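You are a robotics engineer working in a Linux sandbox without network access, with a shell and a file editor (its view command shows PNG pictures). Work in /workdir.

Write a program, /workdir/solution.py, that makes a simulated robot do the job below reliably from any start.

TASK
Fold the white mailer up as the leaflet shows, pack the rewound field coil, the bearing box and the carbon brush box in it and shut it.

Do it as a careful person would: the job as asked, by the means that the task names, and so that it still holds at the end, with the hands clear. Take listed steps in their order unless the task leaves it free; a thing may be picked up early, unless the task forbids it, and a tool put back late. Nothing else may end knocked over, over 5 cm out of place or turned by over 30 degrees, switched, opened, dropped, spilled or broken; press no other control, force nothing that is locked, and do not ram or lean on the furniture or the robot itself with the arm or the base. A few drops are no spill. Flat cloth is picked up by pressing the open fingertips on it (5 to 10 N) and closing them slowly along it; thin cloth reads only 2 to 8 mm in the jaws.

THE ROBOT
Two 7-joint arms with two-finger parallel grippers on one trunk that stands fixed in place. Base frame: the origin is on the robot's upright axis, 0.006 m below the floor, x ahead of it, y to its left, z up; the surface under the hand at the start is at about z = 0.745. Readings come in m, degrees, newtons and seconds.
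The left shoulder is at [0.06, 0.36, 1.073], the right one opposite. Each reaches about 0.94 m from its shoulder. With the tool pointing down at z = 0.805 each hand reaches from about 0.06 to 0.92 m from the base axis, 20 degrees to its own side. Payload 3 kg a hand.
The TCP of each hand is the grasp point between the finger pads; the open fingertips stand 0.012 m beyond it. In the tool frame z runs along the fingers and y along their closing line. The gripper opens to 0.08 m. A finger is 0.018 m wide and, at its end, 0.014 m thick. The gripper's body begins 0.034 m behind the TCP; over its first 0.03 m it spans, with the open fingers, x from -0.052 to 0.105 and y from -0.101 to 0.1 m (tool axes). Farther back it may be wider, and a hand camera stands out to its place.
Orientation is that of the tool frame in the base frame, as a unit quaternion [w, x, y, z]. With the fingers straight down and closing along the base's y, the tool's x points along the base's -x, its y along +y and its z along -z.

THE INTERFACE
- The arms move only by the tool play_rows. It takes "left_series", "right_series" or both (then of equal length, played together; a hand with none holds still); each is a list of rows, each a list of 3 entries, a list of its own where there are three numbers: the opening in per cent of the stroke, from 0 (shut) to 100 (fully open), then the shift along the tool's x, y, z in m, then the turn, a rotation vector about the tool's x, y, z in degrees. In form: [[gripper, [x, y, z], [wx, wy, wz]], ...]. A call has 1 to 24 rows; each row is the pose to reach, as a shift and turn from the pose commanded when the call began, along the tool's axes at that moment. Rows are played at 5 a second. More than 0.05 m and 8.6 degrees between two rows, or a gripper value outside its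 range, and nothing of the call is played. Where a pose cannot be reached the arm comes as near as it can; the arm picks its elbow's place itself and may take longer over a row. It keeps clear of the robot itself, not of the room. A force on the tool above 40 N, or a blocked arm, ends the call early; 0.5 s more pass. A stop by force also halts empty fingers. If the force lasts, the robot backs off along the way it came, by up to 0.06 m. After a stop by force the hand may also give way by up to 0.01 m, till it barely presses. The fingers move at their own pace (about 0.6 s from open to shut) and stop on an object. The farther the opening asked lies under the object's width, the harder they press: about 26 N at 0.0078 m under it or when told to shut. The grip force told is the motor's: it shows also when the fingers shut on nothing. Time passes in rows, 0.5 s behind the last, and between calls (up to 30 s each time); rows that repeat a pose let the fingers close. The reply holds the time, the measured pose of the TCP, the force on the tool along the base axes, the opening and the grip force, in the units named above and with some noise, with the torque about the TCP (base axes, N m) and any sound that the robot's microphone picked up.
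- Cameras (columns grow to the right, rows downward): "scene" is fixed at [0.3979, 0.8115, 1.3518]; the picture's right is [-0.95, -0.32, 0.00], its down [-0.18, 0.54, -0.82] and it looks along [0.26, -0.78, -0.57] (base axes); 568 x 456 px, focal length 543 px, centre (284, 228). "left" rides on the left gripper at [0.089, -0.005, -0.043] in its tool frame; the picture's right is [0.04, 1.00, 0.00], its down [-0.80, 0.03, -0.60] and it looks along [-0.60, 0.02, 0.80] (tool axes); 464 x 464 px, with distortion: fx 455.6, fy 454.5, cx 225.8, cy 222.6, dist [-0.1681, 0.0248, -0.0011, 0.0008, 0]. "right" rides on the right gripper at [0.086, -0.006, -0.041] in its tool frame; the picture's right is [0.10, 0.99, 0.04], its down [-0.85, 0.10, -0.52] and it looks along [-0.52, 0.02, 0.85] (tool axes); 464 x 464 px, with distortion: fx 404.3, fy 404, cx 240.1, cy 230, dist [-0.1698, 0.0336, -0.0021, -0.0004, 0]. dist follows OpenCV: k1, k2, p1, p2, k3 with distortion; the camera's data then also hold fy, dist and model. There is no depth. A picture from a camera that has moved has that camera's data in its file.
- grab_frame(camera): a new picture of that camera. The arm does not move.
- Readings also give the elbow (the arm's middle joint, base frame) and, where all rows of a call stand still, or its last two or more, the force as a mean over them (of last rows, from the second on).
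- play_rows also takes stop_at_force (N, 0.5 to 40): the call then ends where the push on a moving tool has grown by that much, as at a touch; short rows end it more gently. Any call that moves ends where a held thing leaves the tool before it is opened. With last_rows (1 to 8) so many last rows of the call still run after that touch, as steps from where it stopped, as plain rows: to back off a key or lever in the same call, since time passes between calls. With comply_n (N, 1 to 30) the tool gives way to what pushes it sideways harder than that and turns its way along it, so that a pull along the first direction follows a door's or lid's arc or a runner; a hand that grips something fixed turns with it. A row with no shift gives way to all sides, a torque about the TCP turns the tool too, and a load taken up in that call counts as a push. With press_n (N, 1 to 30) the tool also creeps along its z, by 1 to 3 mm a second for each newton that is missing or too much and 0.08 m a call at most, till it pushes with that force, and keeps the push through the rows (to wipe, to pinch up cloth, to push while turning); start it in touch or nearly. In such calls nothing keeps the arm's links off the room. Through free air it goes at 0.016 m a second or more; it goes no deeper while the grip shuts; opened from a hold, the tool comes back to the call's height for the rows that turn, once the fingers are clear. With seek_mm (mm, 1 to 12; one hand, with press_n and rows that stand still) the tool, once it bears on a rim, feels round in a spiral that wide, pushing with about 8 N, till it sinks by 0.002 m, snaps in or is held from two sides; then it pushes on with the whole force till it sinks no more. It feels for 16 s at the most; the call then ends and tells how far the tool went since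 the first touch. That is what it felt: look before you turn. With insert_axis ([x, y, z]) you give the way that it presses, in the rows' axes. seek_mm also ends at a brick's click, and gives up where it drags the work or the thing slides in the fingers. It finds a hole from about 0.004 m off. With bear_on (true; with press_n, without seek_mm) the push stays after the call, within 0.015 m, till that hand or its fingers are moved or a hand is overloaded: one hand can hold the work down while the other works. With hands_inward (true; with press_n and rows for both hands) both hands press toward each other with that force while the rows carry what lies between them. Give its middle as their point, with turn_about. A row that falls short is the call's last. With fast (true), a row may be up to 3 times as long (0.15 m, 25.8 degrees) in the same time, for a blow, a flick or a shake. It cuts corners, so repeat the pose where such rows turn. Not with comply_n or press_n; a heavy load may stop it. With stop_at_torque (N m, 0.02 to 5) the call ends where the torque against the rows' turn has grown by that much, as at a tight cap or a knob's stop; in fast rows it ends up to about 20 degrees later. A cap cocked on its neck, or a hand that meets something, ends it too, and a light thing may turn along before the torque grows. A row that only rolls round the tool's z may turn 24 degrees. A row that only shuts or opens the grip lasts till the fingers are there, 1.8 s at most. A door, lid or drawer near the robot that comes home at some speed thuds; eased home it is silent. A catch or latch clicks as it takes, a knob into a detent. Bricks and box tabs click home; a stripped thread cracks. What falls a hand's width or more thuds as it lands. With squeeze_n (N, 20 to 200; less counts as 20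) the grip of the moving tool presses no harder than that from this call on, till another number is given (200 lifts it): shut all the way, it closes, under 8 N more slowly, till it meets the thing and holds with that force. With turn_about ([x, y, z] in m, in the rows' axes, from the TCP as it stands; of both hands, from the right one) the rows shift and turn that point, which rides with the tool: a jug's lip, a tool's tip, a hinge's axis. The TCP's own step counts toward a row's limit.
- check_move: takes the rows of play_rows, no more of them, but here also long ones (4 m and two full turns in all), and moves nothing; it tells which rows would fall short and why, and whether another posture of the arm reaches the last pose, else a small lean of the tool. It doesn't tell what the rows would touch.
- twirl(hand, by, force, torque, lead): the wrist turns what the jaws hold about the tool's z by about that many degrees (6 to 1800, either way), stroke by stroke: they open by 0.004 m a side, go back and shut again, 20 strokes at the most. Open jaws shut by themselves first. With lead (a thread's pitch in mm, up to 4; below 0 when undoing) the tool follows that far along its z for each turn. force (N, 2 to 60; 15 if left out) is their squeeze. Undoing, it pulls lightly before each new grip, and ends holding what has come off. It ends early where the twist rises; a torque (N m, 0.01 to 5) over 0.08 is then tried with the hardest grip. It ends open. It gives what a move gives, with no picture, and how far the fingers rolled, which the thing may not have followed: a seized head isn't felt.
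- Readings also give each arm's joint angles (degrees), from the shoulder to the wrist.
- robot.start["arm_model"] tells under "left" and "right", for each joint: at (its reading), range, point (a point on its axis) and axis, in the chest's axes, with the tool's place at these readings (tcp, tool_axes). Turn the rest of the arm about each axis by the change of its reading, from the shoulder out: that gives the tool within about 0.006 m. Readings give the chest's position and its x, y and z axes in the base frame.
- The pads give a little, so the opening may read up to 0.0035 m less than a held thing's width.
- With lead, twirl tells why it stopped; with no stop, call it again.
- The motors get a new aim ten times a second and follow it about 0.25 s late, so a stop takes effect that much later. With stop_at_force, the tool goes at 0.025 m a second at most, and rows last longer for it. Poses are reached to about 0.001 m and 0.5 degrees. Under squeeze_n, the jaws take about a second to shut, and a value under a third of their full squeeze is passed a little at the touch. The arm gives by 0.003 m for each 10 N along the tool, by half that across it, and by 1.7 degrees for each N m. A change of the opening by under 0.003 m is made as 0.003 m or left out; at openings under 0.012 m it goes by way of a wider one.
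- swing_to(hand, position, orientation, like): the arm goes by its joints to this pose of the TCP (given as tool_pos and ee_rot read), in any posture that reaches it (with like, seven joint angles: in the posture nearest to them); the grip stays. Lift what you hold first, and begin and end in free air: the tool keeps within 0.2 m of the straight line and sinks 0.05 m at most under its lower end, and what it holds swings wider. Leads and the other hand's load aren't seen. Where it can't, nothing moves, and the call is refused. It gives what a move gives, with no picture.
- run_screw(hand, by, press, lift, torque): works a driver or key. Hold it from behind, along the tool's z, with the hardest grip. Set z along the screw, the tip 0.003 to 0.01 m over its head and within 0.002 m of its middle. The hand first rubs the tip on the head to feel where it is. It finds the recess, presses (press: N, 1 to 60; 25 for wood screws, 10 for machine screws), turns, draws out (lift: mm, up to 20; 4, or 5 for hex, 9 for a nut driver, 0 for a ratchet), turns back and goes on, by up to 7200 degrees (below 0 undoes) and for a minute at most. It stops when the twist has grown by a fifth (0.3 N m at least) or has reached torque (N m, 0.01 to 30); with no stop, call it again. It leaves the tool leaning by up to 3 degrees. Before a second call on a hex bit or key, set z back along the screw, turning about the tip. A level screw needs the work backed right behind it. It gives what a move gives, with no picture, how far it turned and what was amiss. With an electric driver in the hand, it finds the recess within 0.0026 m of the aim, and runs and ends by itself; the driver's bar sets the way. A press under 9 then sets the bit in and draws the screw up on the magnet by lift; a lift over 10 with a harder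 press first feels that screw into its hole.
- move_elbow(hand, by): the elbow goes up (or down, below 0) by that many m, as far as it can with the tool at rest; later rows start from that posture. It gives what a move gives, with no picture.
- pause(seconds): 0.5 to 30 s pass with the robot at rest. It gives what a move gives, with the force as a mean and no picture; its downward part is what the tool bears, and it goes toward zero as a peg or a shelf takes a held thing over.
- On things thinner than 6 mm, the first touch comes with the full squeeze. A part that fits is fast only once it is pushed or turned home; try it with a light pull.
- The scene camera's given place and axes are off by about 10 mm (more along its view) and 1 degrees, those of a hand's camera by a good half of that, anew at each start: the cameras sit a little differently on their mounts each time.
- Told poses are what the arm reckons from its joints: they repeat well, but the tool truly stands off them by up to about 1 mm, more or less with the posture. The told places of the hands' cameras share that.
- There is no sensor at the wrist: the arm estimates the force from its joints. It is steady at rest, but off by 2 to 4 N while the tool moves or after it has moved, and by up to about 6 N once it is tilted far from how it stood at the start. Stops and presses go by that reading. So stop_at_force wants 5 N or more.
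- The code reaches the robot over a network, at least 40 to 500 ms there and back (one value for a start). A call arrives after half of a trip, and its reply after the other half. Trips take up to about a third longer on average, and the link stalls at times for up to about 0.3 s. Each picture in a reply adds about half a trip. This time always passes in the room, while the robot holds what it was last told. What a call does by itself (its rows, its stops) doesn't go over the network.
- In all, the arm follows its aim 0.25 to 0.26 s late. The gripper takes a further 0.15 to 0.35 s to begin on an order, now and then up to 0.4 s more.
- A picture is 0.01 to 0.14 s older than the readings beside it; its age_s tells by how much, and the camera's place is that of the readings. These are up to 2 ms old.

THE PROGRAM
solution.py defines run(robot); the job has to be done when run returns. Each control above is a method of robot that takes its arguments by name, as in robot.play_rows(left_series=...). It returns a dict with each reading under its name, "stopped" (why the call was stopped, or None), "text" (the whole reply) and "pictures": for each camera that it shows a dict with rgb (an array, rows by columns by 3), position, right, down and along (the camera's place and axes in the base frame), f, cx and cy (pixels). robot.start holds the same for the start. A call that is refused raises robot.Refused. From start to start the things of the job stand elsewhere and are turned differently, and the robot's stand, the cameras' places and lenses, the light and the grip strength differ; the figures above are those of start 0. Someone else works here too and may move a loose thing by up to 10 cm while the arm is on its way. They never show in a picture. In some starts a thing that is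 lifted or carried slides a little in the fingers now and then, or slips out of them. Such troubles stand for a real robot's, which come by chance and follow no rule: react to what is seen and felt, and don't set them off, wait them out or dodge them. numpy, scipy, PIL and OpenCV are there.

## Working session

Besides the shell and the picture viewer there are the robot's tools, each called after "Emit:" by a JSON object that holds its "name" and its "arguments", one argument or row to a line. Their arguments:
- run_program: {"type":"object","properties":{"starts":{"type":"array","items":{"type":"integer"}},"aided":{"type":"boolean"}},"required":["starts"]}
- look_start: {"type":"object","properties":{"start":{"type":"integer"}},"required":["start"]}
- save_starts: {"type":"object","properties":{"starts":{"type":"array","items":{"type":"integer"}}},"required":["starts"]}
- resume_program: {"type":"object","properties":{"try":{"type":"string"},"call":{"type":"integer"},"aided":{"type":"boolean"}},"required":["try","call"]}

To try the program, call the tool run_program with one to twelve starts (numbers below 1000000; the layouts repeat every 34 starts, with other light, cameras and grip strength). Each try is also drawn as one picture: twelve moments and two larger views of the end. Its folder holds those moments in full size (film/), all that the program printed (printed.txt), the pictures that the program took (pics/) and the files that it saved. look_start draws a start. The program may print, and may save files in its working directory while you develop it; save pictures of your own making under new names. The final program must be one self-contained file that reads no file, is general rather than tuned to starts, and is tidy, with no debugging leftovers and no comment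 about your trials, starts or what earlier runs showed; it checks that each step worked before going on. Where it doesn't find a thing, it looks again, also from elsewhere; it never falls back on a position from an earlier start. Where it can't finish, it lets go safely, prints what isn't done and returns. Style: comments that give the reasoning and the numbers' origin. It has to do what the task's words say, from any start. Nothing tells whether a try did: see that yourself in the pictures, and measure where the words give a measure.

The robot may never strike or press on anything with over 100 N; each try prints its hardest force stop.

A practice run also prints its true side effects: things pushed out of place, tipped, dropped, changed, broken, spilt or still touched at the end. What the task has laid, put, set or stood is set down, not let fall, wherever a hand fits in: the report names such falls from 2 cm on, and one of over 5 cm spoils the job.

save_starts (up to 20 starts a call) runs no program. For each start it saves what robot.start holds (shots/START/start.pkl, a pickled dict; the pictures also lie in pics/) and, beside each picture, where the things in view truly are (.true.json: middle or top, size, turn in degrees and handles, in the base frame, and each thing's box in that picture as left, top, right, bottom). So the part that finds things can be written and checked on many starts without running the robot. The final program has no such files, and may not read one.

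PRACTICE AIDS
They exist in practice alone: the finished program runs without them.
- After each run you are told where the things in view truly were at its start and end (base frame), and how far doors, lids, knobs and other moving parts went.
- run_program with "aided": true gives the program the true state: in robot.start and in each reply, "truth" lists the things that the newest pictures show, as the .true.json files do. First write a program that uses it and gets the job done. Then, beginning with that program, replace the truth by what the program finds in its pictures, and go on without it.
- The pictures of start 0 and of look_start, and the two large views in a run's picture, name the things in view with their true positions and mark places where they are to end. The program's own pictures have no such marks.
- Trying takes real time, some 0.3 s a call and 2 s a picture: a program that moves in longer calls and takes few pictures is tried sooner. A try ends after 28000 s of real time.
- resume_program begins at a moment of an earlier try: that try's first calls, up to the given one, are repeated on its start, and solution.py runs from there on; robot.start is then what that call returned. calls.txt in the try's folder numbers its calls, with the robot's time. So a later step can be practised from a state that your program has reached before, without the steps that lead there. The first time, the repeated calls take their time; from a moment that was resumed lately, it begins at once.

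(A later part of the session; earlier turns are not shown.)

```bash
cd /workdir && ls && cat build full res && wc -l src/* && cat src/1_base.py src/2_arms.py
```

```text
build
dev
drop
full
last
lf
pics
res
rg
runs
shots
show
sm
solution.py
src
start0
tmp
#!/bin/bash
cat /workdir/src/[0-9]_*.py > /workdir/dev/core.py
#!/bin/bash
cat > /workdir/solution.py <<F
import sys; sys.path.insert(0,'/workdir/dev')
import core, aid
def run(robot):
    aid.S.cheat=${1:-True}
    aid.guarded(lambda:core.run(robot))
F
/workdir/build
#!/bin/bash
# ./res folder call firststep laststep   (0 find,1-3 clear,4 square,5 front,6 back,7-8 ears,9 crease,10 lock1,11 lock2,12-14 pack,15 shut)
cat > /workdir/solution.py <<F
import sys; sys.path.insert(0,'/workdir/dev')
import core, aid
def run(robot):
    j=aid.resume(robot,'$1',$2)
    aid.guarded(lambda:all(j.carry_out(*s) for s in list(j.steps())[$3:$4+1]))
F
/workdir/build
  210 src/1_base.py
  179 src/2_arms.py
  338 src/3_sight.py
  137 src/4_move.py
  413 src/5_fold.py
  201 src/6_job.py
 1478 total
"""Fold the white roll-end mailer, pack the three motor spares in it and shut it.

Units are mm, degrees and newtons.  Two frames are used, both with z = 0 on the bench top:
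the bench frame (x to the robot's right, y ahead) and the mailer frame (origin in the middle of
the mailer's floor, x along it, y toward the lid).  A `side` is +1 for right and -1 for left and
names a hand as well as the half of the mailer on which that hand works.
"""
import re
from contextlib import suppress
from functools import partial

import cv2
import numpy as np
from scipy import ndimage
from scipy.optimize import least_squares
from scipy.spatial.transform import Rotation

LEFT, RIGHT = SIDES = (-1, 1)
NAME = {LEFT: "left", RIGHT: "right"}
TIP = 12.0        # the fingertips stand this far beyond the TCP
OPEN = 80.0       # the jaws' stroke
STIFFNESS = 2.6   # N for each mm that a fingertip is commanded into something rigid


class Setback(Exception):
    """A step did not come out as planned."""


# ---------------------------------------------------------------- geometry

def turn(axis, degrees):
    axis = np.eye(3)["xyz".index(axis)] if isinstance(axis, str) else np.asarray(axis, float)
    return cv2.Rodrigues(axis * np.radians(degrees))[0]


def turn_vector(R):
    return np.degrees(Rotation.from_matrix(R).as_rotvec())


def pose(p=(0, 0, 0), R=np.eye(3)):
    T = np.eye(4)
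    T[:3, :3], T[:3, 3] = R, p
    return T


def flat_pose(x, y, yaw):
    return pose((x, y, 0), turn("z", yaw))


def yaw_of(T):
    return turn_vector(T[:3, :3])[2]


def inverse(T):
    return pose(-T[:3, :3].T @ T[:3, 3], T[:3, :3].T)


def apply(T, points):
    return np.asarray(points, float) @ T[:3, :3].T + T[:3, 3]


def about(point, axis, degrees):
    """The turn about a line through a point."""
    R = turn(axis, degrees)
    return pose(point - R @ point, R)


def shifted(T, x=0, y=0, z=0):
    return pose((x, y, z)) @ T


def mirrored(T, side):
    """A pose written for the right hand, carried over to the hand of `side`."""
    return np.diag([side, 1, 1, 1.0]) @ T @ np.diag([1, side, 1, 1.0])


def cos_sin(degrees):
    return np.array([np.cos(np.radians(degrees)), np.sin(np.radians(degrees))])


def wrapped(degrees, period=360):
    return (degrees + period / 2) % period - period / 2


def fractions(count):
    return np.arange(1, count + 1) / count


def tool(camera, inward=0, ahead=0):
    """Orientation of the right hand.

    With the fingers down, its camera points outward (camera = 0), to the robot (90) or inward
    (180).  Then the fingers are swung inward, and then ahead, by so many degrees.
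    """
    return turn("x", ahead) @ turn("y", inward) @ turn("z", -camera) @ np.diag([1.0, -1, -1])


def at(place, R, point=(0, 0, TIP)):
    """The pose with orientation R that brings a point of the tool to a place."""
    return pose(np.asarray(place, float) - R @ point, R)


def tip_corners(width):
    """Outer corners of the fingertips: a finger is 18 wide and 14 thick."""
    return np.array([[x, y, TIP] for x in (-9, 9) for y in (-14 - width / 2, 14 + width / 2)])


def resting(place, R, normal=(0, 0, 1), corners=tip_corners(0)):
    """The pose in which the corners' middle is over `place` and the lowest of them on its plane."""
    middle = corners.mean(0)
    return at(place - np.asarray(normal) * ((corners - middle) @ R.T @ normal).min(), R, middle)


def poking(place, R, normal, corners=tip_corners(0)):
    """The pose in which whichever corner leads toward a surface touches it at `place`."""
    height = corners @ R.T @ normal
    weight = np.exp((height.min() - height) / 1.5)   # hands over smoothly from corner to corner
    corner = weight @ corners / weight.sum()
    return at(place + np.asarray(normal) * (R @ corner @ normal - height.min()), R, corner)


def blend(A, B, t):
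    """A pose between two (base frame).  Lean and twist are blended apart, so that the camera never
    turns through "away from the robot", where the last joint's range ends."""
    upright = np.diag([-1.0, 1, -1])

    def lean_and_twist(R):
        axis = np.array([R[1, 2], -R[0, 2], 0])
        sine = np.linalg.norm(axis)
        lean = axis / max(sine, 1e-12) * np.arctan2(sine, -R[2, 2])
        Q = cv2.Rodrigues(-lean)[0] @ R @ upright
        return np.array([lean[0], lean[1], np.degrees(np.arctan2(Q[1, 0], Q[0, 0]))])

    x, y, twist = (1 - t) * lean_and_twist(A[:3, :3]) + t * lean_and_twist(B[:3, :3])
    R = cv2.Rodrigues(np.array([x, y, 0]))[0] @ turn("z", twist) @ upright
    return pose((1 - t) * A[:3, 3] + t * B[:3, 3], R)


# ---------------------------------------------------------------- the mailer's die cut

CARD = 3.0   # thickness; the creases bend about the card's middle


def die_cut():
    """panel: (parent, a point of its crease, the crease's axis, outline), as measured on the flat
    blank.  Every crease is at 0 degrees when flat and at 90 in the finished box."""
    def other_half(points):
        return [(-x, y) for x, y in points[::-1]]

    ear = [(94.7, 64.5), (148, 64.5), (151, 67.7), (151, 106.5), (126.5, 120), (94.7, 122)]
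    wing = [(87, 126.5), (96, 128), (104, 132), (113, 139), (122, 148.5), (131, 161), (141, 176.6),
            (141, 217.7), (87, 237)]
    tuck = [(83, 244), (83, 279), (81.3, 287.3), (76.6, 294.2), (69.7, 298.9), (61.4, 300.5)]
    panels = {}
    for name, parent, y, half in (("floor", None, 0, [(98, -61.5), (98, 61.5)]),
                                  ("front", "floor", -61.5, [(95, -124), (95, -61.5)]),
                                  ("back", "floor", 61.5, [(95, 61.5), (95, 124)]),
                                  ("lid", "back", 124, [(87, 124), (87, 244)]),
                                  ("tuck", "lid", 244, tuck)):
        panels[name] = (parent, (0, y, CARD / 2), (np.sign(y), 0, 0), np.array(half + other_half(half)))
    for side in SIDES:
        for name, parent, x, outline in (
                ("front ear", "front", 94.7, [(x, -y) for x, y in ear[::-1]]),
                ("back ear", "back", 94.7, ear),
                ("wing", "lid", 87, wing),
                ("outer", "floor", 98, [(98, -63), (161.5, -63), (161.5, 63), (98, 63)]),
                ("top", ("outer", side), 161.5, [(161.5, -59), (168.3, -59), (168.3, 59), (161.5, 59)]),
                ("inner", ("top", side), 168.3, [(168.3, -59), (228.5, -55.8), (228.5, 55.8), (168.3, 59)])):
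            outline = outline if side == RIGHT else other_half(outline)
            panels[name, side] = (parent, (side * x, 0, CARD / 2), (0, -side, 0), np.array(outline))
    return panels


def outward_normals(outline):
    sides = np.roll(outline, -1, axis=0) - outline
    return sides[:, ::-1] * (1, -1) / np.linalg.norm(sides, axis=1, keepdims=True)


def outline_points():
    """Every 8 mm round each flat panel: the panel's number, a point, the way along and the way out."""
    rows = []
    for number, (_, _, _, outline) in enumerate(PANELS.values()):
        for a, b, (x, y) in zip(outline, np.roll(outline, -1, axis=0), outward_normals(outline)):
            count = round(np.linalg.norm(b - a) / 8)
            rows += [(number, (*(a + (b - a) * (i + 0.5) / count), CARD / 2), (-y, x, 0), (x, y, 0))
                     for i in range(count)]
    return [np.array(column) for column in zip(*rows)]


PANELS = die_cut()
OUTLINE = outline_points()
FRONT_CREASE = np.array(PANELS["front"][1])
LID_CREASE = np.array([0, 61.5, 64.0])   # with the back wall upright
BLANK_MIDDLE = np.array([0, 58.0, 0])    # of the smallest circle (radius 258) round the flat blank


def over_floor(points):
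    """Which points (mailer frame) are within the walls."""
    return (abs(points[..., :2]) < (90, 60)).all(-1)


def panel_frames(angles):
    """For each panel, the motion from the flat blank to its place with these crease angles."""
    frames = {"floor": np.eye(4)}
    for name, (parent, point, axis, _) in PANELS.items():
        if parent:
            frames[name] = frames[parent] @ about(np.array(point), axis, angles.get(name, 0))
    return frames


# ---------------------------------------------------------------- moving the arms

BENCH = pose((0, 0, 745), turn("z", -90))   # the bench frame, at the told height
ABOVE_ALL = 285                             # a hand at this height clears the upright lid
ASIDE = pose((420, 400, 330), tool(90))     # where an idle hand waits, in the bench frame


class Arms:
    """Plays paths, given in `frame`, and keeps track of what the hands were last told."""

    def __init__(self, robot):
        self.robot = robot
        self.reading = robot.start
        self.frame = np.eye(4)
        self.told = {side: self.measured(side) for side in SIDES}
        self.width = {side: min(self.opening(side), OPEN) for side in SIDES}
        self.clicked = False
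        self.busy = RIGHT   # the hand that moved last

    def measured(self, side):
        w, x, y, z = self.reading[NAME[side] + "_ee_rot"]
        return pose(1000 * np.array(self.reading[NAME[side] + "_tool_pos"]),
                    Rotation.from_quat([x, y, z, w]).as_matrix())

    def opening(self, side):
        return 1000 * self.reading[NAME[side] + "_gripper_width"]

    def force(self, side):
        key = NAME[side] + "_mean force"
        return self.frame[:3, :3].T @ self.reading.get(key, self.reading[NAME[side] + "_wrist_force"])

    def here(self, side):
        return inverse(self.frame) @ self.told[side]

    def height(self, side):
        """How high the lowest corner of the fingertips really is."""
        return apply(inverse(self.frame) @ self.measured(side), tip_corners(self.opening(side)))[:, 2].min()

    def call(self, control, **arguments):
        try:
            reply = getattr(self.robot, control)(**arguments)
        except self.robot.Refused as refusal:
            raise Setback(f"refused: {refusal}") from None
        if "left_tool_pos" in reply:
            self.reading = reply
        self.clicked |= "click" in str(reply.get("heard", ""))
        return reply

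    def move(self, side, path=None, width=None, **how):
        return self.move_both({side: path}, {side: width}, **how)

    def nudge(self, side, x=0, y=0, z=0, width=None, **how):
        return self.move(side, shifted(self.here(side), x, y, z), width, **how)

    def jaws(self, side, width, **how):
        self.move(side, None, width, hold=2, **how)

    def move_both(self, paths, widths=None, step=20, hold=0, over=None, **options):
        """Go through the poses in `paths` (side: a pose or a list) with the openings in `widths`,
        `step` mm a row at most, and stay for `hold` rows.  With `over`, the way to the first pose
        leads up to that height, across and down.  True if an asked-for touch ended the move."""
        stations = {}
        for side, path in paths.items():
            self.busy = side
            path = self.here(side) if path is None else path
            path = path if isinstance(path, list) else [path]
            if over:
                path = [shifted(T, z=max(over - T[2, 3], 0)) for T in (self.here(side), path[0])] + path
            width = (widths or {}).get(side)
            if not isinstance(width, list):
                self.width[side] = self.width[side] if width is None else width
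                width = [self.width[side]] * len(path)
            stations[side] = [(self.told[side], self.width[side])]
            stations[side] += [(self.frame @ T, w) for T, w in zip(path, width)]
        rows = {side: [] for side in stations}
        for i in range(max(map(len, stations.values())) - 1):
            legs = {side: (s[min(i, len(s) - 1)], s[min(i + 1, len(s) - 1)]) for side, s in stations.items()}
            count = max(self.rows_needed(a[0], b[0], 40 if over and i < 3 else step) for a, b in legs.values())
            for side, ((A, wa), (B, wb)) in legs.items():
                rows[side] += [(blend(A, B, t), wa + (wb - wa) * t) for t in fractions(count)]
        return self.play({side: r + r[-1:] * hold for side, r in rows.items()}, options)

    @staticmethod
    def rows_needed(A, B, step):
        turns = [blend(A, B, t)[:3, :3] for t in np.linspace(0, 1, 5)]
        degrees = 4 * max(np.linalg.norm(turn_vector(a.T @ b)) for a, b in zip(turns, turns[1:]))
        # 8 degrees a row keeps under the limit of 8.6.
        return max(1, int(np.ceil(max(np.linalg.norm(B[:3, 3] - A[:3, 3]) / step, degrees / 8) - 1e-6)))

    def play(self, rows, options):
        while any(rows.values()):
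            series = {}
            for side, r in rows.items():
                steps = [(inverse(self.told[side]) @ T, w) for T, w in r[:24]]
                series[NAME[side] + "_series"] = [
                    [float(np.clip(100 * w / OPEN, 0, 100)), (D[:3, 3] / 1000).tolist(),
                     turn_vector(D[:3, :3]).tolist()] for D, w in steps]
            reply = self.call("play_rows", **series, **options)
            stop = reply["stopped"] or next((key for key in reply if "out of reach" in key), "")
            row = re.search(r"row (\d+)", stop)
            played = int(row.group(1)) if row else 24
            for side, r in rows.items():
                self.told[side], self.width[side] = r[:played][-1]
            rows = {side: r[played:] for side, r in rows.items()}
            if not stop:
                continue
            # After any stop the robot takes both hands' measured poses as the commanded ones.
            meant, self.told = self.told, {side: self.measured(side) for side in SIDES}
            if "held thing left" in stop:
                # Card that gives way between the jaws sets this off too.  Go on, with both hands
                # back at their aims; whoever holds something checks the opening afterwards.
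                remaining = max(map(len, rows.values()))
                count = max(self.rows_needed(self.told[side], meant[side], 20) for side in SIDES)
                for side in SIDES:
                    back = [(blend(self.told[side], meant[side], t), self.width[side]) for t in fractions(count)]
                    rows[side] = back + (rows.get(side) or back[-1:] * remaining)
            elif "stop_at_force" in options and ("as was asked" in stop or "force on the tool" in stop):
                return True
            else:
                raise Setback(stop)
        return False

    def swing(self, side, T):
        """Go to a pose (base frame) by the joints, ending with the elbow over the shoulder."""
        joints = self.reading[NAME[side] + "_joint angles"]
        x, y, z, w = Rotation.from_matrix(T[:3, :3]).as_quat().tolist()
        like = [wrapped(joints[0] + joints[2]), 0, 0, joints[3], 0, 45, joints[6]]
        with suppress(Setback):
            self.call("swing_to", hand=NAME[side], position=(T[:3, 3] / 1000).tolist(),
                      orientation=[w, x, y, z], like=[float(angle) for angle in like])
            self.told = {side: self.measured(side) for side in SIDES}

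    def unwind(self):
        """Over many moves an arm's first and third joint wind up against each other, till it is in
        its own way.  This undoes that; the hands have to be in free air."""
        for side in SIDES:
            if abs(self.reading[NAME[side] + "_joint angles"][2]) > 30:
                self.swing(side, self.told[side])

    def let_go(self):
        """Open the hands, draw them back along their fingers and put them aside.  The one that was
        at work goes first, while the other one still holds the mailer down."""
        for side in (self.busy, -self.busy):
            with suppress(Setback):
                self.jaws(side, min(self.opening(side) + 35, OPEN), squeeze_n=200)
            with suppress(Setback):
                lifted = shifted(self.here(side), z=15)
                self.move(side, [lifted, lifted @ pose((0, 0, -70))], step=10)
            try:
                self.move(side, inverse(self.frame) @ BENCH @ mirrored(ASIDE, side), over=ABOVE_ALL)
            except Setback:
                self.swing(side, BENCH @ mirrored(ASIDE, side))
        self.unwind()

    def feel_down(self, side, depth, step):
        """Lower the hand till it touches; the height of its fingertips then, or None."""
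        lowest = self.here(side)[2, 3] - depth
        while self.here(side)[2, 3] > lowest + 1:
            self.nudge(side, z=lowest - self.here(side)[2, 3], step=step, stop_at_force=5)
            # The force reading alone is too rough; a real touch also keeps the hand from going on.
            height = self.height(side)
            self.nudge(side, z=-2.5, hold=1)
            if self.height(side) > height - 1.2:
                height = self.height(side)
                self.nudge(side, z=2.5)
                return height
        return None

    def bear_down(self, side, newtons, steps=8):
        """Shift the hand up or down, 3 mm a step at most, till it reads this upward force.
        Returns how far it has risen."""
        start = self.here(side)[2, 3]
        for _ in range(steps):
            missing = newtons - self.force(side)[2]
            if abs(missing) > 2:
                self.nudge(side, z=-np.clip(missing / STIFFNESS, -3, 3), hold=2)
        return self.here(side)[2, 3] - start
```

```bash
cd /workdir && cat src/5_fold.py
```

```text
# ---------------------------------------------------------------- folding (all in the mailer frame)
#
# A crease keeps about 0.6 of the angle to which it was bent, less 9 degrees, so each one is bent
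# well past where it is to stay.  The mailer weighs next to nothing: one hand holds it while the
# other folds.  Poses are written for the right hand and mirrored for the left.

UPRIGHT = 89   # a side wall only rolls in between a front and a back wall that stand at 84 to 91 degrees
ON_SIDE_WALL = (200, 0, tool(0, 20), 18)   # where, how and how hard a hand holds the open blank


def press_down(arms, side, x, y, R, newtons, over=None):
    """Hold the card on the bench with the open fingertips."""
    on_card = mirrored(resting((x, y, CARD), R, corners=tip_corners(OPEN)), side)
    arms.move(side, [shifted(on_card, z=70), shifted(on_card, z=6)], OPEN, over=over)
    arms.move(side, shifted(on_card, z=-newtons / STIFFNESS), step=2.5)


def check_grip(arms, side, least, most, what):
    if not least < arms.opening(side) < most:
        raise Setback(f"the {NAME[side]} hand does not hold {what}")


def on_front_wall(side, angle, inward):
    """The grip near the front wall's end; leaning `inward`, it leaves room for the other hand."""
    grip = at((np.interp(inward, (0, 30), (55, 64)), -61.5, 53.5), tool(0, inward), (0, 0, 0))
    return about(FRONT_CREASE, "x", 90 - angle) @ mirrored(grip, side)


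def pinch_front_wall(arms, side, angle=UPRIGHT, inward=0):
    """Take the front wall as a handle.  Returns the hand's pose."""
    grip = on_front_wall(side, angle, inward)
    arms.move(side, [shifted(grip, z=70), shifted(grip, z=24)], 70, over=ABOVE_ALL)
    arms.move(side, grip, step=6)
    arms.jaws(side, 0)
    check_grip(arms, side, 1.5, 5, "the front wall")
    return grip


def outside_front(side, angle):
    """A fingertip on the front wall's outer face.  With more than 15 degrees of lean, the hand would
    come down on the robot's own stand; so the wall's edge at first rides on the side of the fingers."""
    R = tool(80, *(np.interp(angle, (75, 135), ends) for ends in ((0, 5), (15, 0))))
    wall = panel_frames({"front": angle})["front"]
    place = apply(wall, (60, np.interp(angle, (0, 45), (-117.5, -111.5)), 0))
    return mirrored(poking(place, R, -wall[:3, 2]), side)


def push_front_in(arms):
    press_down(arms, LEFT, *ON_SIDE_WALL, ABOVE_ALL)
    arms.move(RIGHT, [outside_front(RIGHT, a) for a in (40, 60, 80, 60)], 0, over=ABOVE_ALL, step=8)


def fold_front(arms):
    """The front wall hangs over the bench's edge.  A fingertip gets under it and bends it over to
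    139 degrees, where its ears meet the side walls."""
    on_wall = partial(outside_front, LEFT)
    holder = tool(90, 0, -45)
    below = shifted(on_wall(0), z=-15)
    arms.move_both({LEFT: shifted(below, y=-20, z=120), RIGHT: at((45, 25, 100), holder)}, {LEFT: 0, RIGHT: OPEN}, step=30)
    press_down(arms, RIGHT, 45, 25, holder, 22)
    arms.move(LEFT, shifted(below, y=-20, z=30), hold=1)
    if arms.move(LEFT, [shifted(below, y=-20), shifted(below, y=-7)], step=5, stop_at_force=8):
        raise Setback("there is no room under the front wall")
    arms.move(LEFT, [shifted(below, y=-1), on_wall(0)], step=4)
    arms.move(LEFT, [on_wall(a) for a in np.linspace(0, 139, 18)], step=10, hold=1)
    arms.move(LEFT, [on_wall(a) for a in np.linspace(139, 45, 9)] + [shifted(on_wall(45), y=-10, z=60)])
    arms.nudge(RIGHT, z=70)


def wing_grip(angle, tilt=0, width=0, inset=0, slant=0):
    """The right hand round the flat right wing, with the back wall at `angle` and the floor tipped
    up by `tilt`.  The finger behind the wing touches it."""
    flat = at((125, 199.5 - inset, 1.5), tool(180, 55, slant - 90), (0, width / 2, 0))
    return about(FRONT_CREASE, "x", tilt) @ panel_frames({"back": angle})["back"] @ flat


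def fold_back(arms, place):
    """Lift the blank by its front wall, take the right lid wing from the side and swing lid and
    back wall over together: the back wall's crease has the longest lever, so only it gives.
    On the way the blank is brought back from the bench's edge, to `place` (base frame)."""
    under = wing_grip(20, width=OPEN, slant=28)   # slanted to keep the hand's body off the bench
    arms.move(RIGHT, shifted(under, x=90, z=80), OPEN, over=200)
    handle = pinch_front_wall(arms, LEFT)
    # Far out, the right wrist only gets behind the wing if that is turned toward it.
    far = np.interp(place[0, 3], (470, 540), (0, 1))
    arms.frame = place @ flat_pose(50 * far, 0, -17 * far)
    arms.move(LEFT, pose((0, 0, 65), turn("y", -17)) @ handle, step=10)
    arms.move(RIGHT, [shifted(under, x=60), under])
    check_grip(arms, LEFT, 1.5, 5, "the front wall")
    arms.move_both({LEFT: handle, RIGHT: wing_grip(4, 23, OPEN)}, step=10)
    # The jaws lag two rows behind the arm, so they are told each opening that much earlier.
    arms.move(RIGHT, [wing_grip(4, 23, w) for w in (70, 55, 40, 25, 10, 3, 3)], [60, 45, 30, 15, 5, 0, 0], hold=2)
    check_grip(arms, RIGHT, 1.5, 5, "the lid wing")
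    arms.move(RIGHT, [wing_grip(a, np.interp(a, (4, 50), (23, 0))) for a in np.linspace(4, 90, 14)])
    arms.frame = place
    arms.move_both({LEFT: handle, RIGHT: wing_grip(90)}, step=8)
    # The upright lid holds the blank down while the left hand moves out of its way.
    arms.move(RIGHT, wing_grip(90, inset=4), step=2)
    arms.move(LEFT, None, 50)
    arms.move(LEFT, [shifted(handle, z=40), shifted(handle, x=-150, z=40)], OPEN)
    press_down(arms, LEFT, *ON_SIDE_WALL)
    arms.move(RIGHT, [wing_grip(a, inset=2) for a in np.linspace(90, 137, 9)], hold=2)
    arms.move(RIGHT, [wing_grip(a, inset=2) for a in np.linspace(135, 64, 11)])
    arms.jaws(RIGHT, 60)
    arms.move(RIGHT, arms.here(RIGHT) @ pose((0, 0, -60)))


def fold_ear(arms, side, wall, wall_angle, over):
    """Push an ear round to 140 degrees with the shut fingers; it springs back to about 70."""
    end = 1 if wall == "back" else -1
    corners = np.vstack([tip_corners(0), tip_corners(0) - (0, 0, 10)]) - (0, 0, TIP)

    def on_ear(angle, gap=0):
        # These leans keep the hand's body clear of the bench, the lid and its wing.
        if wall == "back":
            R = tool(np.interp(angle, (0, 112), (152, 230)), 50, np.interp(angle, (0, 40, 112), (-5, 0, 21)))
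        else:
            R = tool(np.interp(angle, (0, 112), (160, 130)), np.interp(angle, (60, 140), (40, 25)), -5)
        name = (wall + " ear", RIGHT)
        ear = panel_frames({wall: wall_angle + 3 * cos_sin(angle)[1], name: angle})[name]
        out = -ear[:3, 2]
        return mirrored(at(apply(ear, (133, end * 96.5, 0)) + out * (gap - (corners @ R.T @ out).min()), R), side)

    start = on_ear(0, 8)
    way_in = [(70, 18, 50), (45, 18, 10), (5, 14, 2)] if wall == "back" else [(5, -18, 55), (5, -14, 2)]
    arms.move(side, [shifted(start, side * x, y, z) for x, y, z in way_in] + [start], 0, over=over)
    arms.move(side, [on_ear(a) for a in np.linspace(0, 140, 14)], hold=1)
    arms.move(side, [on_ear(a) for a in np.linspace(140, 60, 7)] + [shifted(on_ear(60), x=side * 50, z=50)])


def fold_ears(arms, angles, side):
    press_down(arms, -side, *ON_SIDE_WALL, ABOVE_ALL)
    over = ABOVE_ALL
    for wall in ("back", "front"):
        if angles[wall + " ear", side] < 55:
            fold_ear(arms, side, wall, angles[wall], over)
            over = None


def astride(side, x, z, inward, width):
    """Jaws across the side wall, camera to the robot: the inner fingertip is at (x, z)."""
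    return mirrored(at((x, 0, z), tool(90, inward, 8), (0, width / 2 + 7, TIP)), side)


# Places (x, z, lean) of the fingertip that pushes a side wall from 45 degrees to upright.
STANDING_UP = [(170, 76, 35), (140, 90, 28), (115, 95, 18), (97, 95, 14)]


def under_side(side, out=0, up=0):
    return mirrored(at((205 + out, 0, 31 + up), tool(180, 65)), side)


def get_under_side(arms, side, handle, over=None):
    """The other hand lifts the mailer by `handle`, so that this one gets under the flat side wall."""
    arms.move(side, [under_side(side, 60, 70), under_side(side, 55, 5)], 0, over=over)
    arms.move(-side, pose((0, 0, 45), turn("y", -10 * side)) @ handle, step=10)
    arms.move(side, under_side(side))
    arms.move(-side, handle, step=10)
    check_grip(arms, -side, 1.5, 5, "the front wall")


def behind_side(side, angle, width=OPEN):
    """The outer finger is on the side wall's lower half, and the inner one above its bent upper half."""
    place = apply(panel_frames({("outer", RIGHT): angle})["outer", RIGHT], (146, 0, 0))
    return mirrored(at(place, tool(90, np.interp(angle, (37, 90), (50, 35)), 8), (0, -width / 2, TIP)), side)


def raise_side(arms, angles, side):
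    if angles["top", side] + angles["inner", side] > 35:   # it has been rolled over and has sprung back
        way_in = [shifted(behind_side(side, 37), x=side * 70, z=z) for z in (60, 0)]
        arms.move(side, way_in + [behind_side(side, a) for a in np.linspace(37, 90, 7)], OPEN, step=10)
    else:
        half_up = mirrored(at((192, 0, 55), tool(150, 50)), side)
        arms.move(side, [under_side(side), half_up] + [astride(side, *place, 0) for place in STANDING_UP], step=10)


def squeezing(side, width):
    """The outer pad's upper edge lies on the side wall.  Leaning 20 degrees, the inner finger lifts
    the tabs a little as it closes; level, they would jam on the floor short of their slots."""
    x, lean = (np.interp(width, (38, 46), ends) for ends in ((99.5, 103), (-20, -8)))
    return mirrored(at((x, 0, 44), tool(90, lean, 8), (0, -width / 2, TIP - 17)), side)


def roll_over(arms, side):
    """From the upright side wall on: the inner finger rolls its upper half over the ears and down."""
    over = [astride(side, *place, 46) for place in ((80, 101, 5), (62, 92, 0), (52, 73, 0), (52, 50, 0))]
    if arms.opening(side) > 46:
        arms.move(side, [behind_side(side, 90, w) for w in (70, 58, 46)], [58, 46, 46])
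        over = over[-1:]
    else:
        arms.move(side, [astride(side, 95, 97, 10, w) for w in (5, 15, 30, 46)], [15, 30, 46, 46])
    if arms.move(side, over + [squeezing(side, 46)], step=5, stop_at_force=20):
        raise Setback(f"the {NAME[side]} side wall does not go over its ears")


def press_tabs_home(arms, side):
    """The jaws bring the tabs over their slots and push them in, till they click.  With the jaws
    off again, the palm comes down on the wall's narrow top and seats them fully."""
    arms.clicked = False
    for widths in ([38, 32, 27], [23, 19, 16]):
        arms.move(side, [squeezing(side, w) for w in widths], widths, hold=2)
    for width in (7, 4, 8, 0):   # the doubled wall is 9.5 thick
        arms.move(side, mirrored(at((95, 2, 26), tool(90, 0, 8)), side), step=4)
        arms.jaws(side, 16)
        arms.jaws(side, width)
        check_grip(arms, side, 8, 20, "its side wall")
        arms.bear_down(side, 31)
        arms.nudge(side, z=5, width=15, hold=2)
        arms.bear_down(side, 31)
        if arms.clicked:
            break
    arms.jaws(side, 46)
    arms.nudge(side, z=70)


def crease_first_side(arms, angles):
    """Bend the right side wall up once, so that it stays off the bench when both hands have let go.
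    Folding the ears has pushed the front wall out by some 10 degrees; that is put right too."""
    get_under_side(arms, RIGHT, pinch_front_wall(arms, LEFT, angles["front"] + 8), ABOVE_ALL)
    raise_side(arms, angles, RIGHT)
    arms.move(LEFT, [on_front_wall(LEFT, a, 0) for a in (76, UPRIGHT, UPRIGHT, 80, 71)], step=8)
    arms.move(RIGHT, [astride(RIGHT, *place, 0) for place in STANDING_UP[::-1] + [(200, 62, 35), (250, 90, 35)]], step=12)
    # Card may cling to a pad, so a fingertip on the wall's edge keeps it down while the jaws come off.
    on_edge = about(FRONT_CREASE, "x", 90 - 71) @ poking((70, -68.5, 64), tool(180, 50), (0, 0, 1))
    arms.move(RIGHT, shifted(on_edge, y=-4, z=12), over=160)
    arms.move(RIGHT, shifted(on_edge, y=1, z=-3), step=3)
    arms.jaws(LEFT, 40)
    arms.move(LEFT, arms.here(LEFT) @ pose((0, 0, -60)))


def lock_first_side(arms, angles):
    """The right wall only rolls over ears that are down.  So the left hand lays its nearly level
    fingers on the highest corners of the two left ears and closes them, which draws front and back
    wall upright and holds the mailer.  A wall that lags has the higher corner and so the better grip."""
    def corner(wall, angle):
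        ear = panel_frames({wall: angle, (wall + " ear", RIGHT): angles[wall + " ear", LEFT]})[wall + " ear", RIGHT]
        return apply(ear, (126.5, 120 if wall == "back" else -120, CARD / 2))

    def span(front, back):
        """The opening that has each corner under the middle of a finger, 8 mm outside its pad."""
        return min(corner("back", back)[1] - corner("front", front)[1] - 16, OPEN)

    def on_ears(front, back, z=0, roll=0):
        _, y, top = corner("back", back)
        _, apart, drop = corner("front", front) - (0, y, top)
        R = tool(180, 82, np.degrees(drop / apart) - roll)
        return mirrored(at((108, y, top + z), R, (-9, span(front, back) / 2 + 8, 0)), LEFT)

    def fetch(start, end):
        """At first the corners are too far apart.  So the hand, rolled a little, fetches the back one."""
        rolled = [on_ears(front, a, z - 1, 3.5) for a in np.linspace(start, end, 5)]
        arms.move(LEFT, rolled + [on_ears(front, end, z)], step=4, hold=2)
        return end

    front, back = angles["front"], angles["back"]
    above = on_ears(front, back, 7, 3.5)
    arms.move_both({LEFT: [shifted(above, x=-90, z=60), shifted(above, x=-40, z=16), above],
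                    RIGHT: [under_side(RIGHT, 60, 70), under_side(RIGHT, 40)]},
                   {LEFT: OPEN, RIGHT: 0}, over=ABOVE_ALL, hold=2)
    press = arms.force(LEFT)[2] + 14   # tilted this far, the hand reads a force even in free air
    z = 8 + arms.bear_down(LEFT, press)
    back = fetch(back, 72)
    z += arms.bear_down(LEFT, press, 2)
    raise_side(arms, angles, RIGHT)   # any later, its own ears would pin it down
    back = fetch(back, next((a for a in range(back, UPRIGHT) if span(front, a) < OPEN), UPRIGHT))
    for steps_left in range(8, 0, -1):   # small steps, for the jaws do not keep time with the arm
        z += arms.bear_down(LEFT, press, 1)
        front, back = (angle + (UPRIGHT - angle) / steps_left for angle in (front, back))
        arms.move(LEFT, [arms.here(LEFT), on_ears(front, back, z)], span(front, back), step=1, hold=2)
    roll_over(arms, RIGHT)
    press_tabs_home(arms, RIGHT)
    arms.move(LEFT, [shifted(arms.here(LEFT), z=35), shifted(arms.here(LEFT), x=-90, z=55)])


def lock_second_side(arms, angles):
    """Front and back wall now stand by themselves, and their ears lie on the flat left wall.  The
    open jaws go in between the ears and spread, which bends both to 160 degrees: they stay near 90."""
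    def between_ears(x, z=42):
        return mirrored(at((x, 0, z), tool(180, 60)), LEFT)

    handle = pinch_front_wall(arms, RIGHT, inward=30)
    over = ABOVE_ALL
    if angles["outer", LEFT] < 20:
        arms.move(LEFT, [between_ears(190, 120), between_ears(155)], 50, over=over)
        arms.move(LEFT, between_ears(62), step=10)
        arms.move(LEFT, [between_ears(62)] * 3, [60, 68, 73], hold=3)
        arms.move(LEFT, None, 50, hold=1)
        arms.move(LEFT, between_ears(155), step=12)
        over = None
    get_under_side(arms, LEFT, handle, over)
    raise_side(arms, angles, LEFT)
    roll_over(arms, LEFT)
    arms.jaws(RIGHT, 50)   # the left hand is about to lean into this one's place
    arms.move(RIGHT, handle @ pose((0, 0, -130)))
    press_tabs_home(arms, LEFT)


def front_fingertip(R, width):
    """Inner and outer edge of that fingertip which is nearer to the robot."""
    return np.array([[0, -np.sign(R[1, 1]) * y, TIP] for y in (width / 2, width / 2 + 14)])


def fold_wing(arms, side, angle=0, lid=0):
    """From `angle` on, one finger goes round the wing's crease and the other stays behind the lid;
    then the jaws squeeze the wing flat on the lid, which also makes a firm hold of the lid."""
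    R = tool(180, 80)
    # On a half shut lid the fingers work nearer to the flap, to stay above the side wall.
    with_lid = about(LID_CREASE, "x", lid) @ pose((0, 0, lid / 3))

    def on_wing(angle, gap=0):
        wing = panel_frames({"back": 90, ("wing", RIGHT): angle})["wing", RIGHT]
        out = -wing[:3, 2]
        place = apply(wing, (121, 197, 0)) + out * (gap + 1.5 * abs(out[0]))
        return with_lid @ mirrored(poking(place, R, out, front_fingertip(R, 50)), side)

    start = on_wing(angle, 12)
    arms.move(side, [shifted(start, x=side * 90, z=60), shifted(start, x=side * 50), start], 50, over=ABOVE_ALL)
    arms.move(side, [on_wing(a) for a in np.linspace(angle, 155, 17)])
    shutting = [with_lid @ mirrored(at((56, y, 137), R), side) for y in (68, 64, 62, 61, 60)]
    arms.move(side, shutting, [35, 25, 15, 5, 0], hold=2)
    check_grip(arms, side, 4.5, 12, "the lid and its wing")


def let_wing_go(arms, side):
    arms.nudge(side, y=-12, width=50, hold=2)
    arms.nudge(side, x=side * 40, y=-2, step=8)
    arms.nudge(side, x=side * 80, z=20)


def fold_wings(arms, angles):
    """Ends with the right hand holding the upright lid."""
    for side in SIDES[int(angles["wing", LEFT] > 80):]:
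        # The other hand steadies the lid by its flap and presses the box on the bench through it.
        flap = mirrored(at((30, 61.5, 212), tool(0, 10)), -side)
        arms.move(-side, [shifted(flap, z=50), flap], 70, over=ABOVE_ALL)
        arms.jaws(-side, 0)
        check_grip(arms, -side, 1.5, 5, "the tuck flap")
        arms.nudge(-side, z=-3)
        fold_wing(arms, side)
        if side == LEFT:
            let_wing_go(arms, LEFT)
            arms.jaws(RIGHT, 50)
            arms.move(RIGHT, [shifted(flap, z=50), shifted(flap, x=180, z=70)], step=30)


def lean_on_wall(arms, side, over=None):
    """Hold the box by the top of a side wall, with the hand nearly level and out of the lid's way."""
    on_wall = mirrored(poking((97, 0, 66.5), tool(180, 75), (0, 0, 1)), side)
    arms.move(side, [shifted(on_wall, x=side * 60, z=40), shifted(on_wall, z=8)], 50, over=over)
    arms.move(side, shifted(on_wall, z=-8), step=3)


def leave_wall(arms, side):
    arms.move(side, [shifted(arms.here(side), x=side * x, z=30) for x in (10, 90)])


def raise_lid(arms, lid):
    """If the lid has sprung up again, half shut, the right hand takes it back to upright."""
    lean_on_wall(arms, LEFT, ABOVE_ALL)
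    fold_wing(arms, RIGHT, 85, lid)
    arms.move(RIGHT, [about(LID_CREASE, "x", -lid * t) @ arms.here(RIGHT) for t in fractions(12)], hold=4)
    leave_wall(arms, LEFT)


def on_tuck(lid, angle, gap=0):
    """The left hand's front finger on the tuck flap.  At 108 degrees the jaws, 38 apart, clasp the
    corner: that finger lies on the flap and the other one behind the lid."""
    R = tool(0, 10, lid + np.interp(angle, (0, 108), (-20, -30)))
    tuck = panel_frames({"back": 90, "lid": lid, "tuck": angle})["tuck"]
    out = -tuck[:3, 2]
    place = apply(tuck, (0, 244 + np.interp(angle, (50, 108), (44, 37)), 0)) + out * gap
    return mirrored(resting(place, R, out, front_fingertip(R, 38)), LEFT)


def on_lid(angle, ahead=10, width=60):
    place = apply(panel_frames({"back": 90, "lid": angle})["lid"], (0, 217, -1.5))
    return mirrored(at(place, tool(0, 10, ahead), (0, -width / 2, TIP)), LEFT)


def tuck_in(arms):
    """Bend the flap, take the lid over from the right hand and swing it down.  The flap's tip passes
    inside the front wall from 104 degrees on; closing the jaws on the corner by 5 mm gives about 113."""
    arms.jaws(LEFT, 38)
    arms.move(LEFT, on_tuck(0, 0, 15), over=265)
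    arms.move(LEFT, [on_tuck(0, a) for a in np.linspace(0, 108, 16)], step=8)
    arms.jaws(LEFT, 33)
    let_wing_go(arms, RIGHT)
    # The flap's spring would push the box away and the corner out of the jaws.  So the box is held,
    # and the arc closes in on it by 3 mm, which is more than the cameras may have been off.
    lean_on_wall(arms, RIGHT)
    arms.move(LEFT, [shifted(on_tuck(a, 108), y=min(a / 15, 3)) for a in range(0, 73, 4)])
    # Now the flap is 16 mm in.  The front finger makes way and the other one stays on the lid.
    arms.move(LEFT, [on_lid(72, 30, 46), on_lid(73, 20), on_lid(74, 15)], 60)
    leave_wall(arms, RIGHT)


def shut_lid(arms, angles):
    """Fold both wings and the tuck flap in and press the lid home; a second try goes on from where it is."""
    if angles["lid"] > 66:
        arms.move(LEFT, shifted(on_lid(66), z=15), 60, over=ABOVE_ALL)
    else:
        if angles["lid"] < 15 and angles["tuck"] < 25:
            fold_wings(arms, angles)
        else:
            raise_lid(arms, angles["lid"])
        tuck_in(arms)
    arms.move(LEFT, [on_lid(a) for a in (78, 82, 86, 89, 92)], step=3, hold=2)
    blocked = arms.force(LEFT)[2] > 18   # a lid that is home stops the finger with 6 N at most
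    arms.nudge(LEFT, z=60)
    if blocked:
        raise Setback("something keeps the lid from going home")
```

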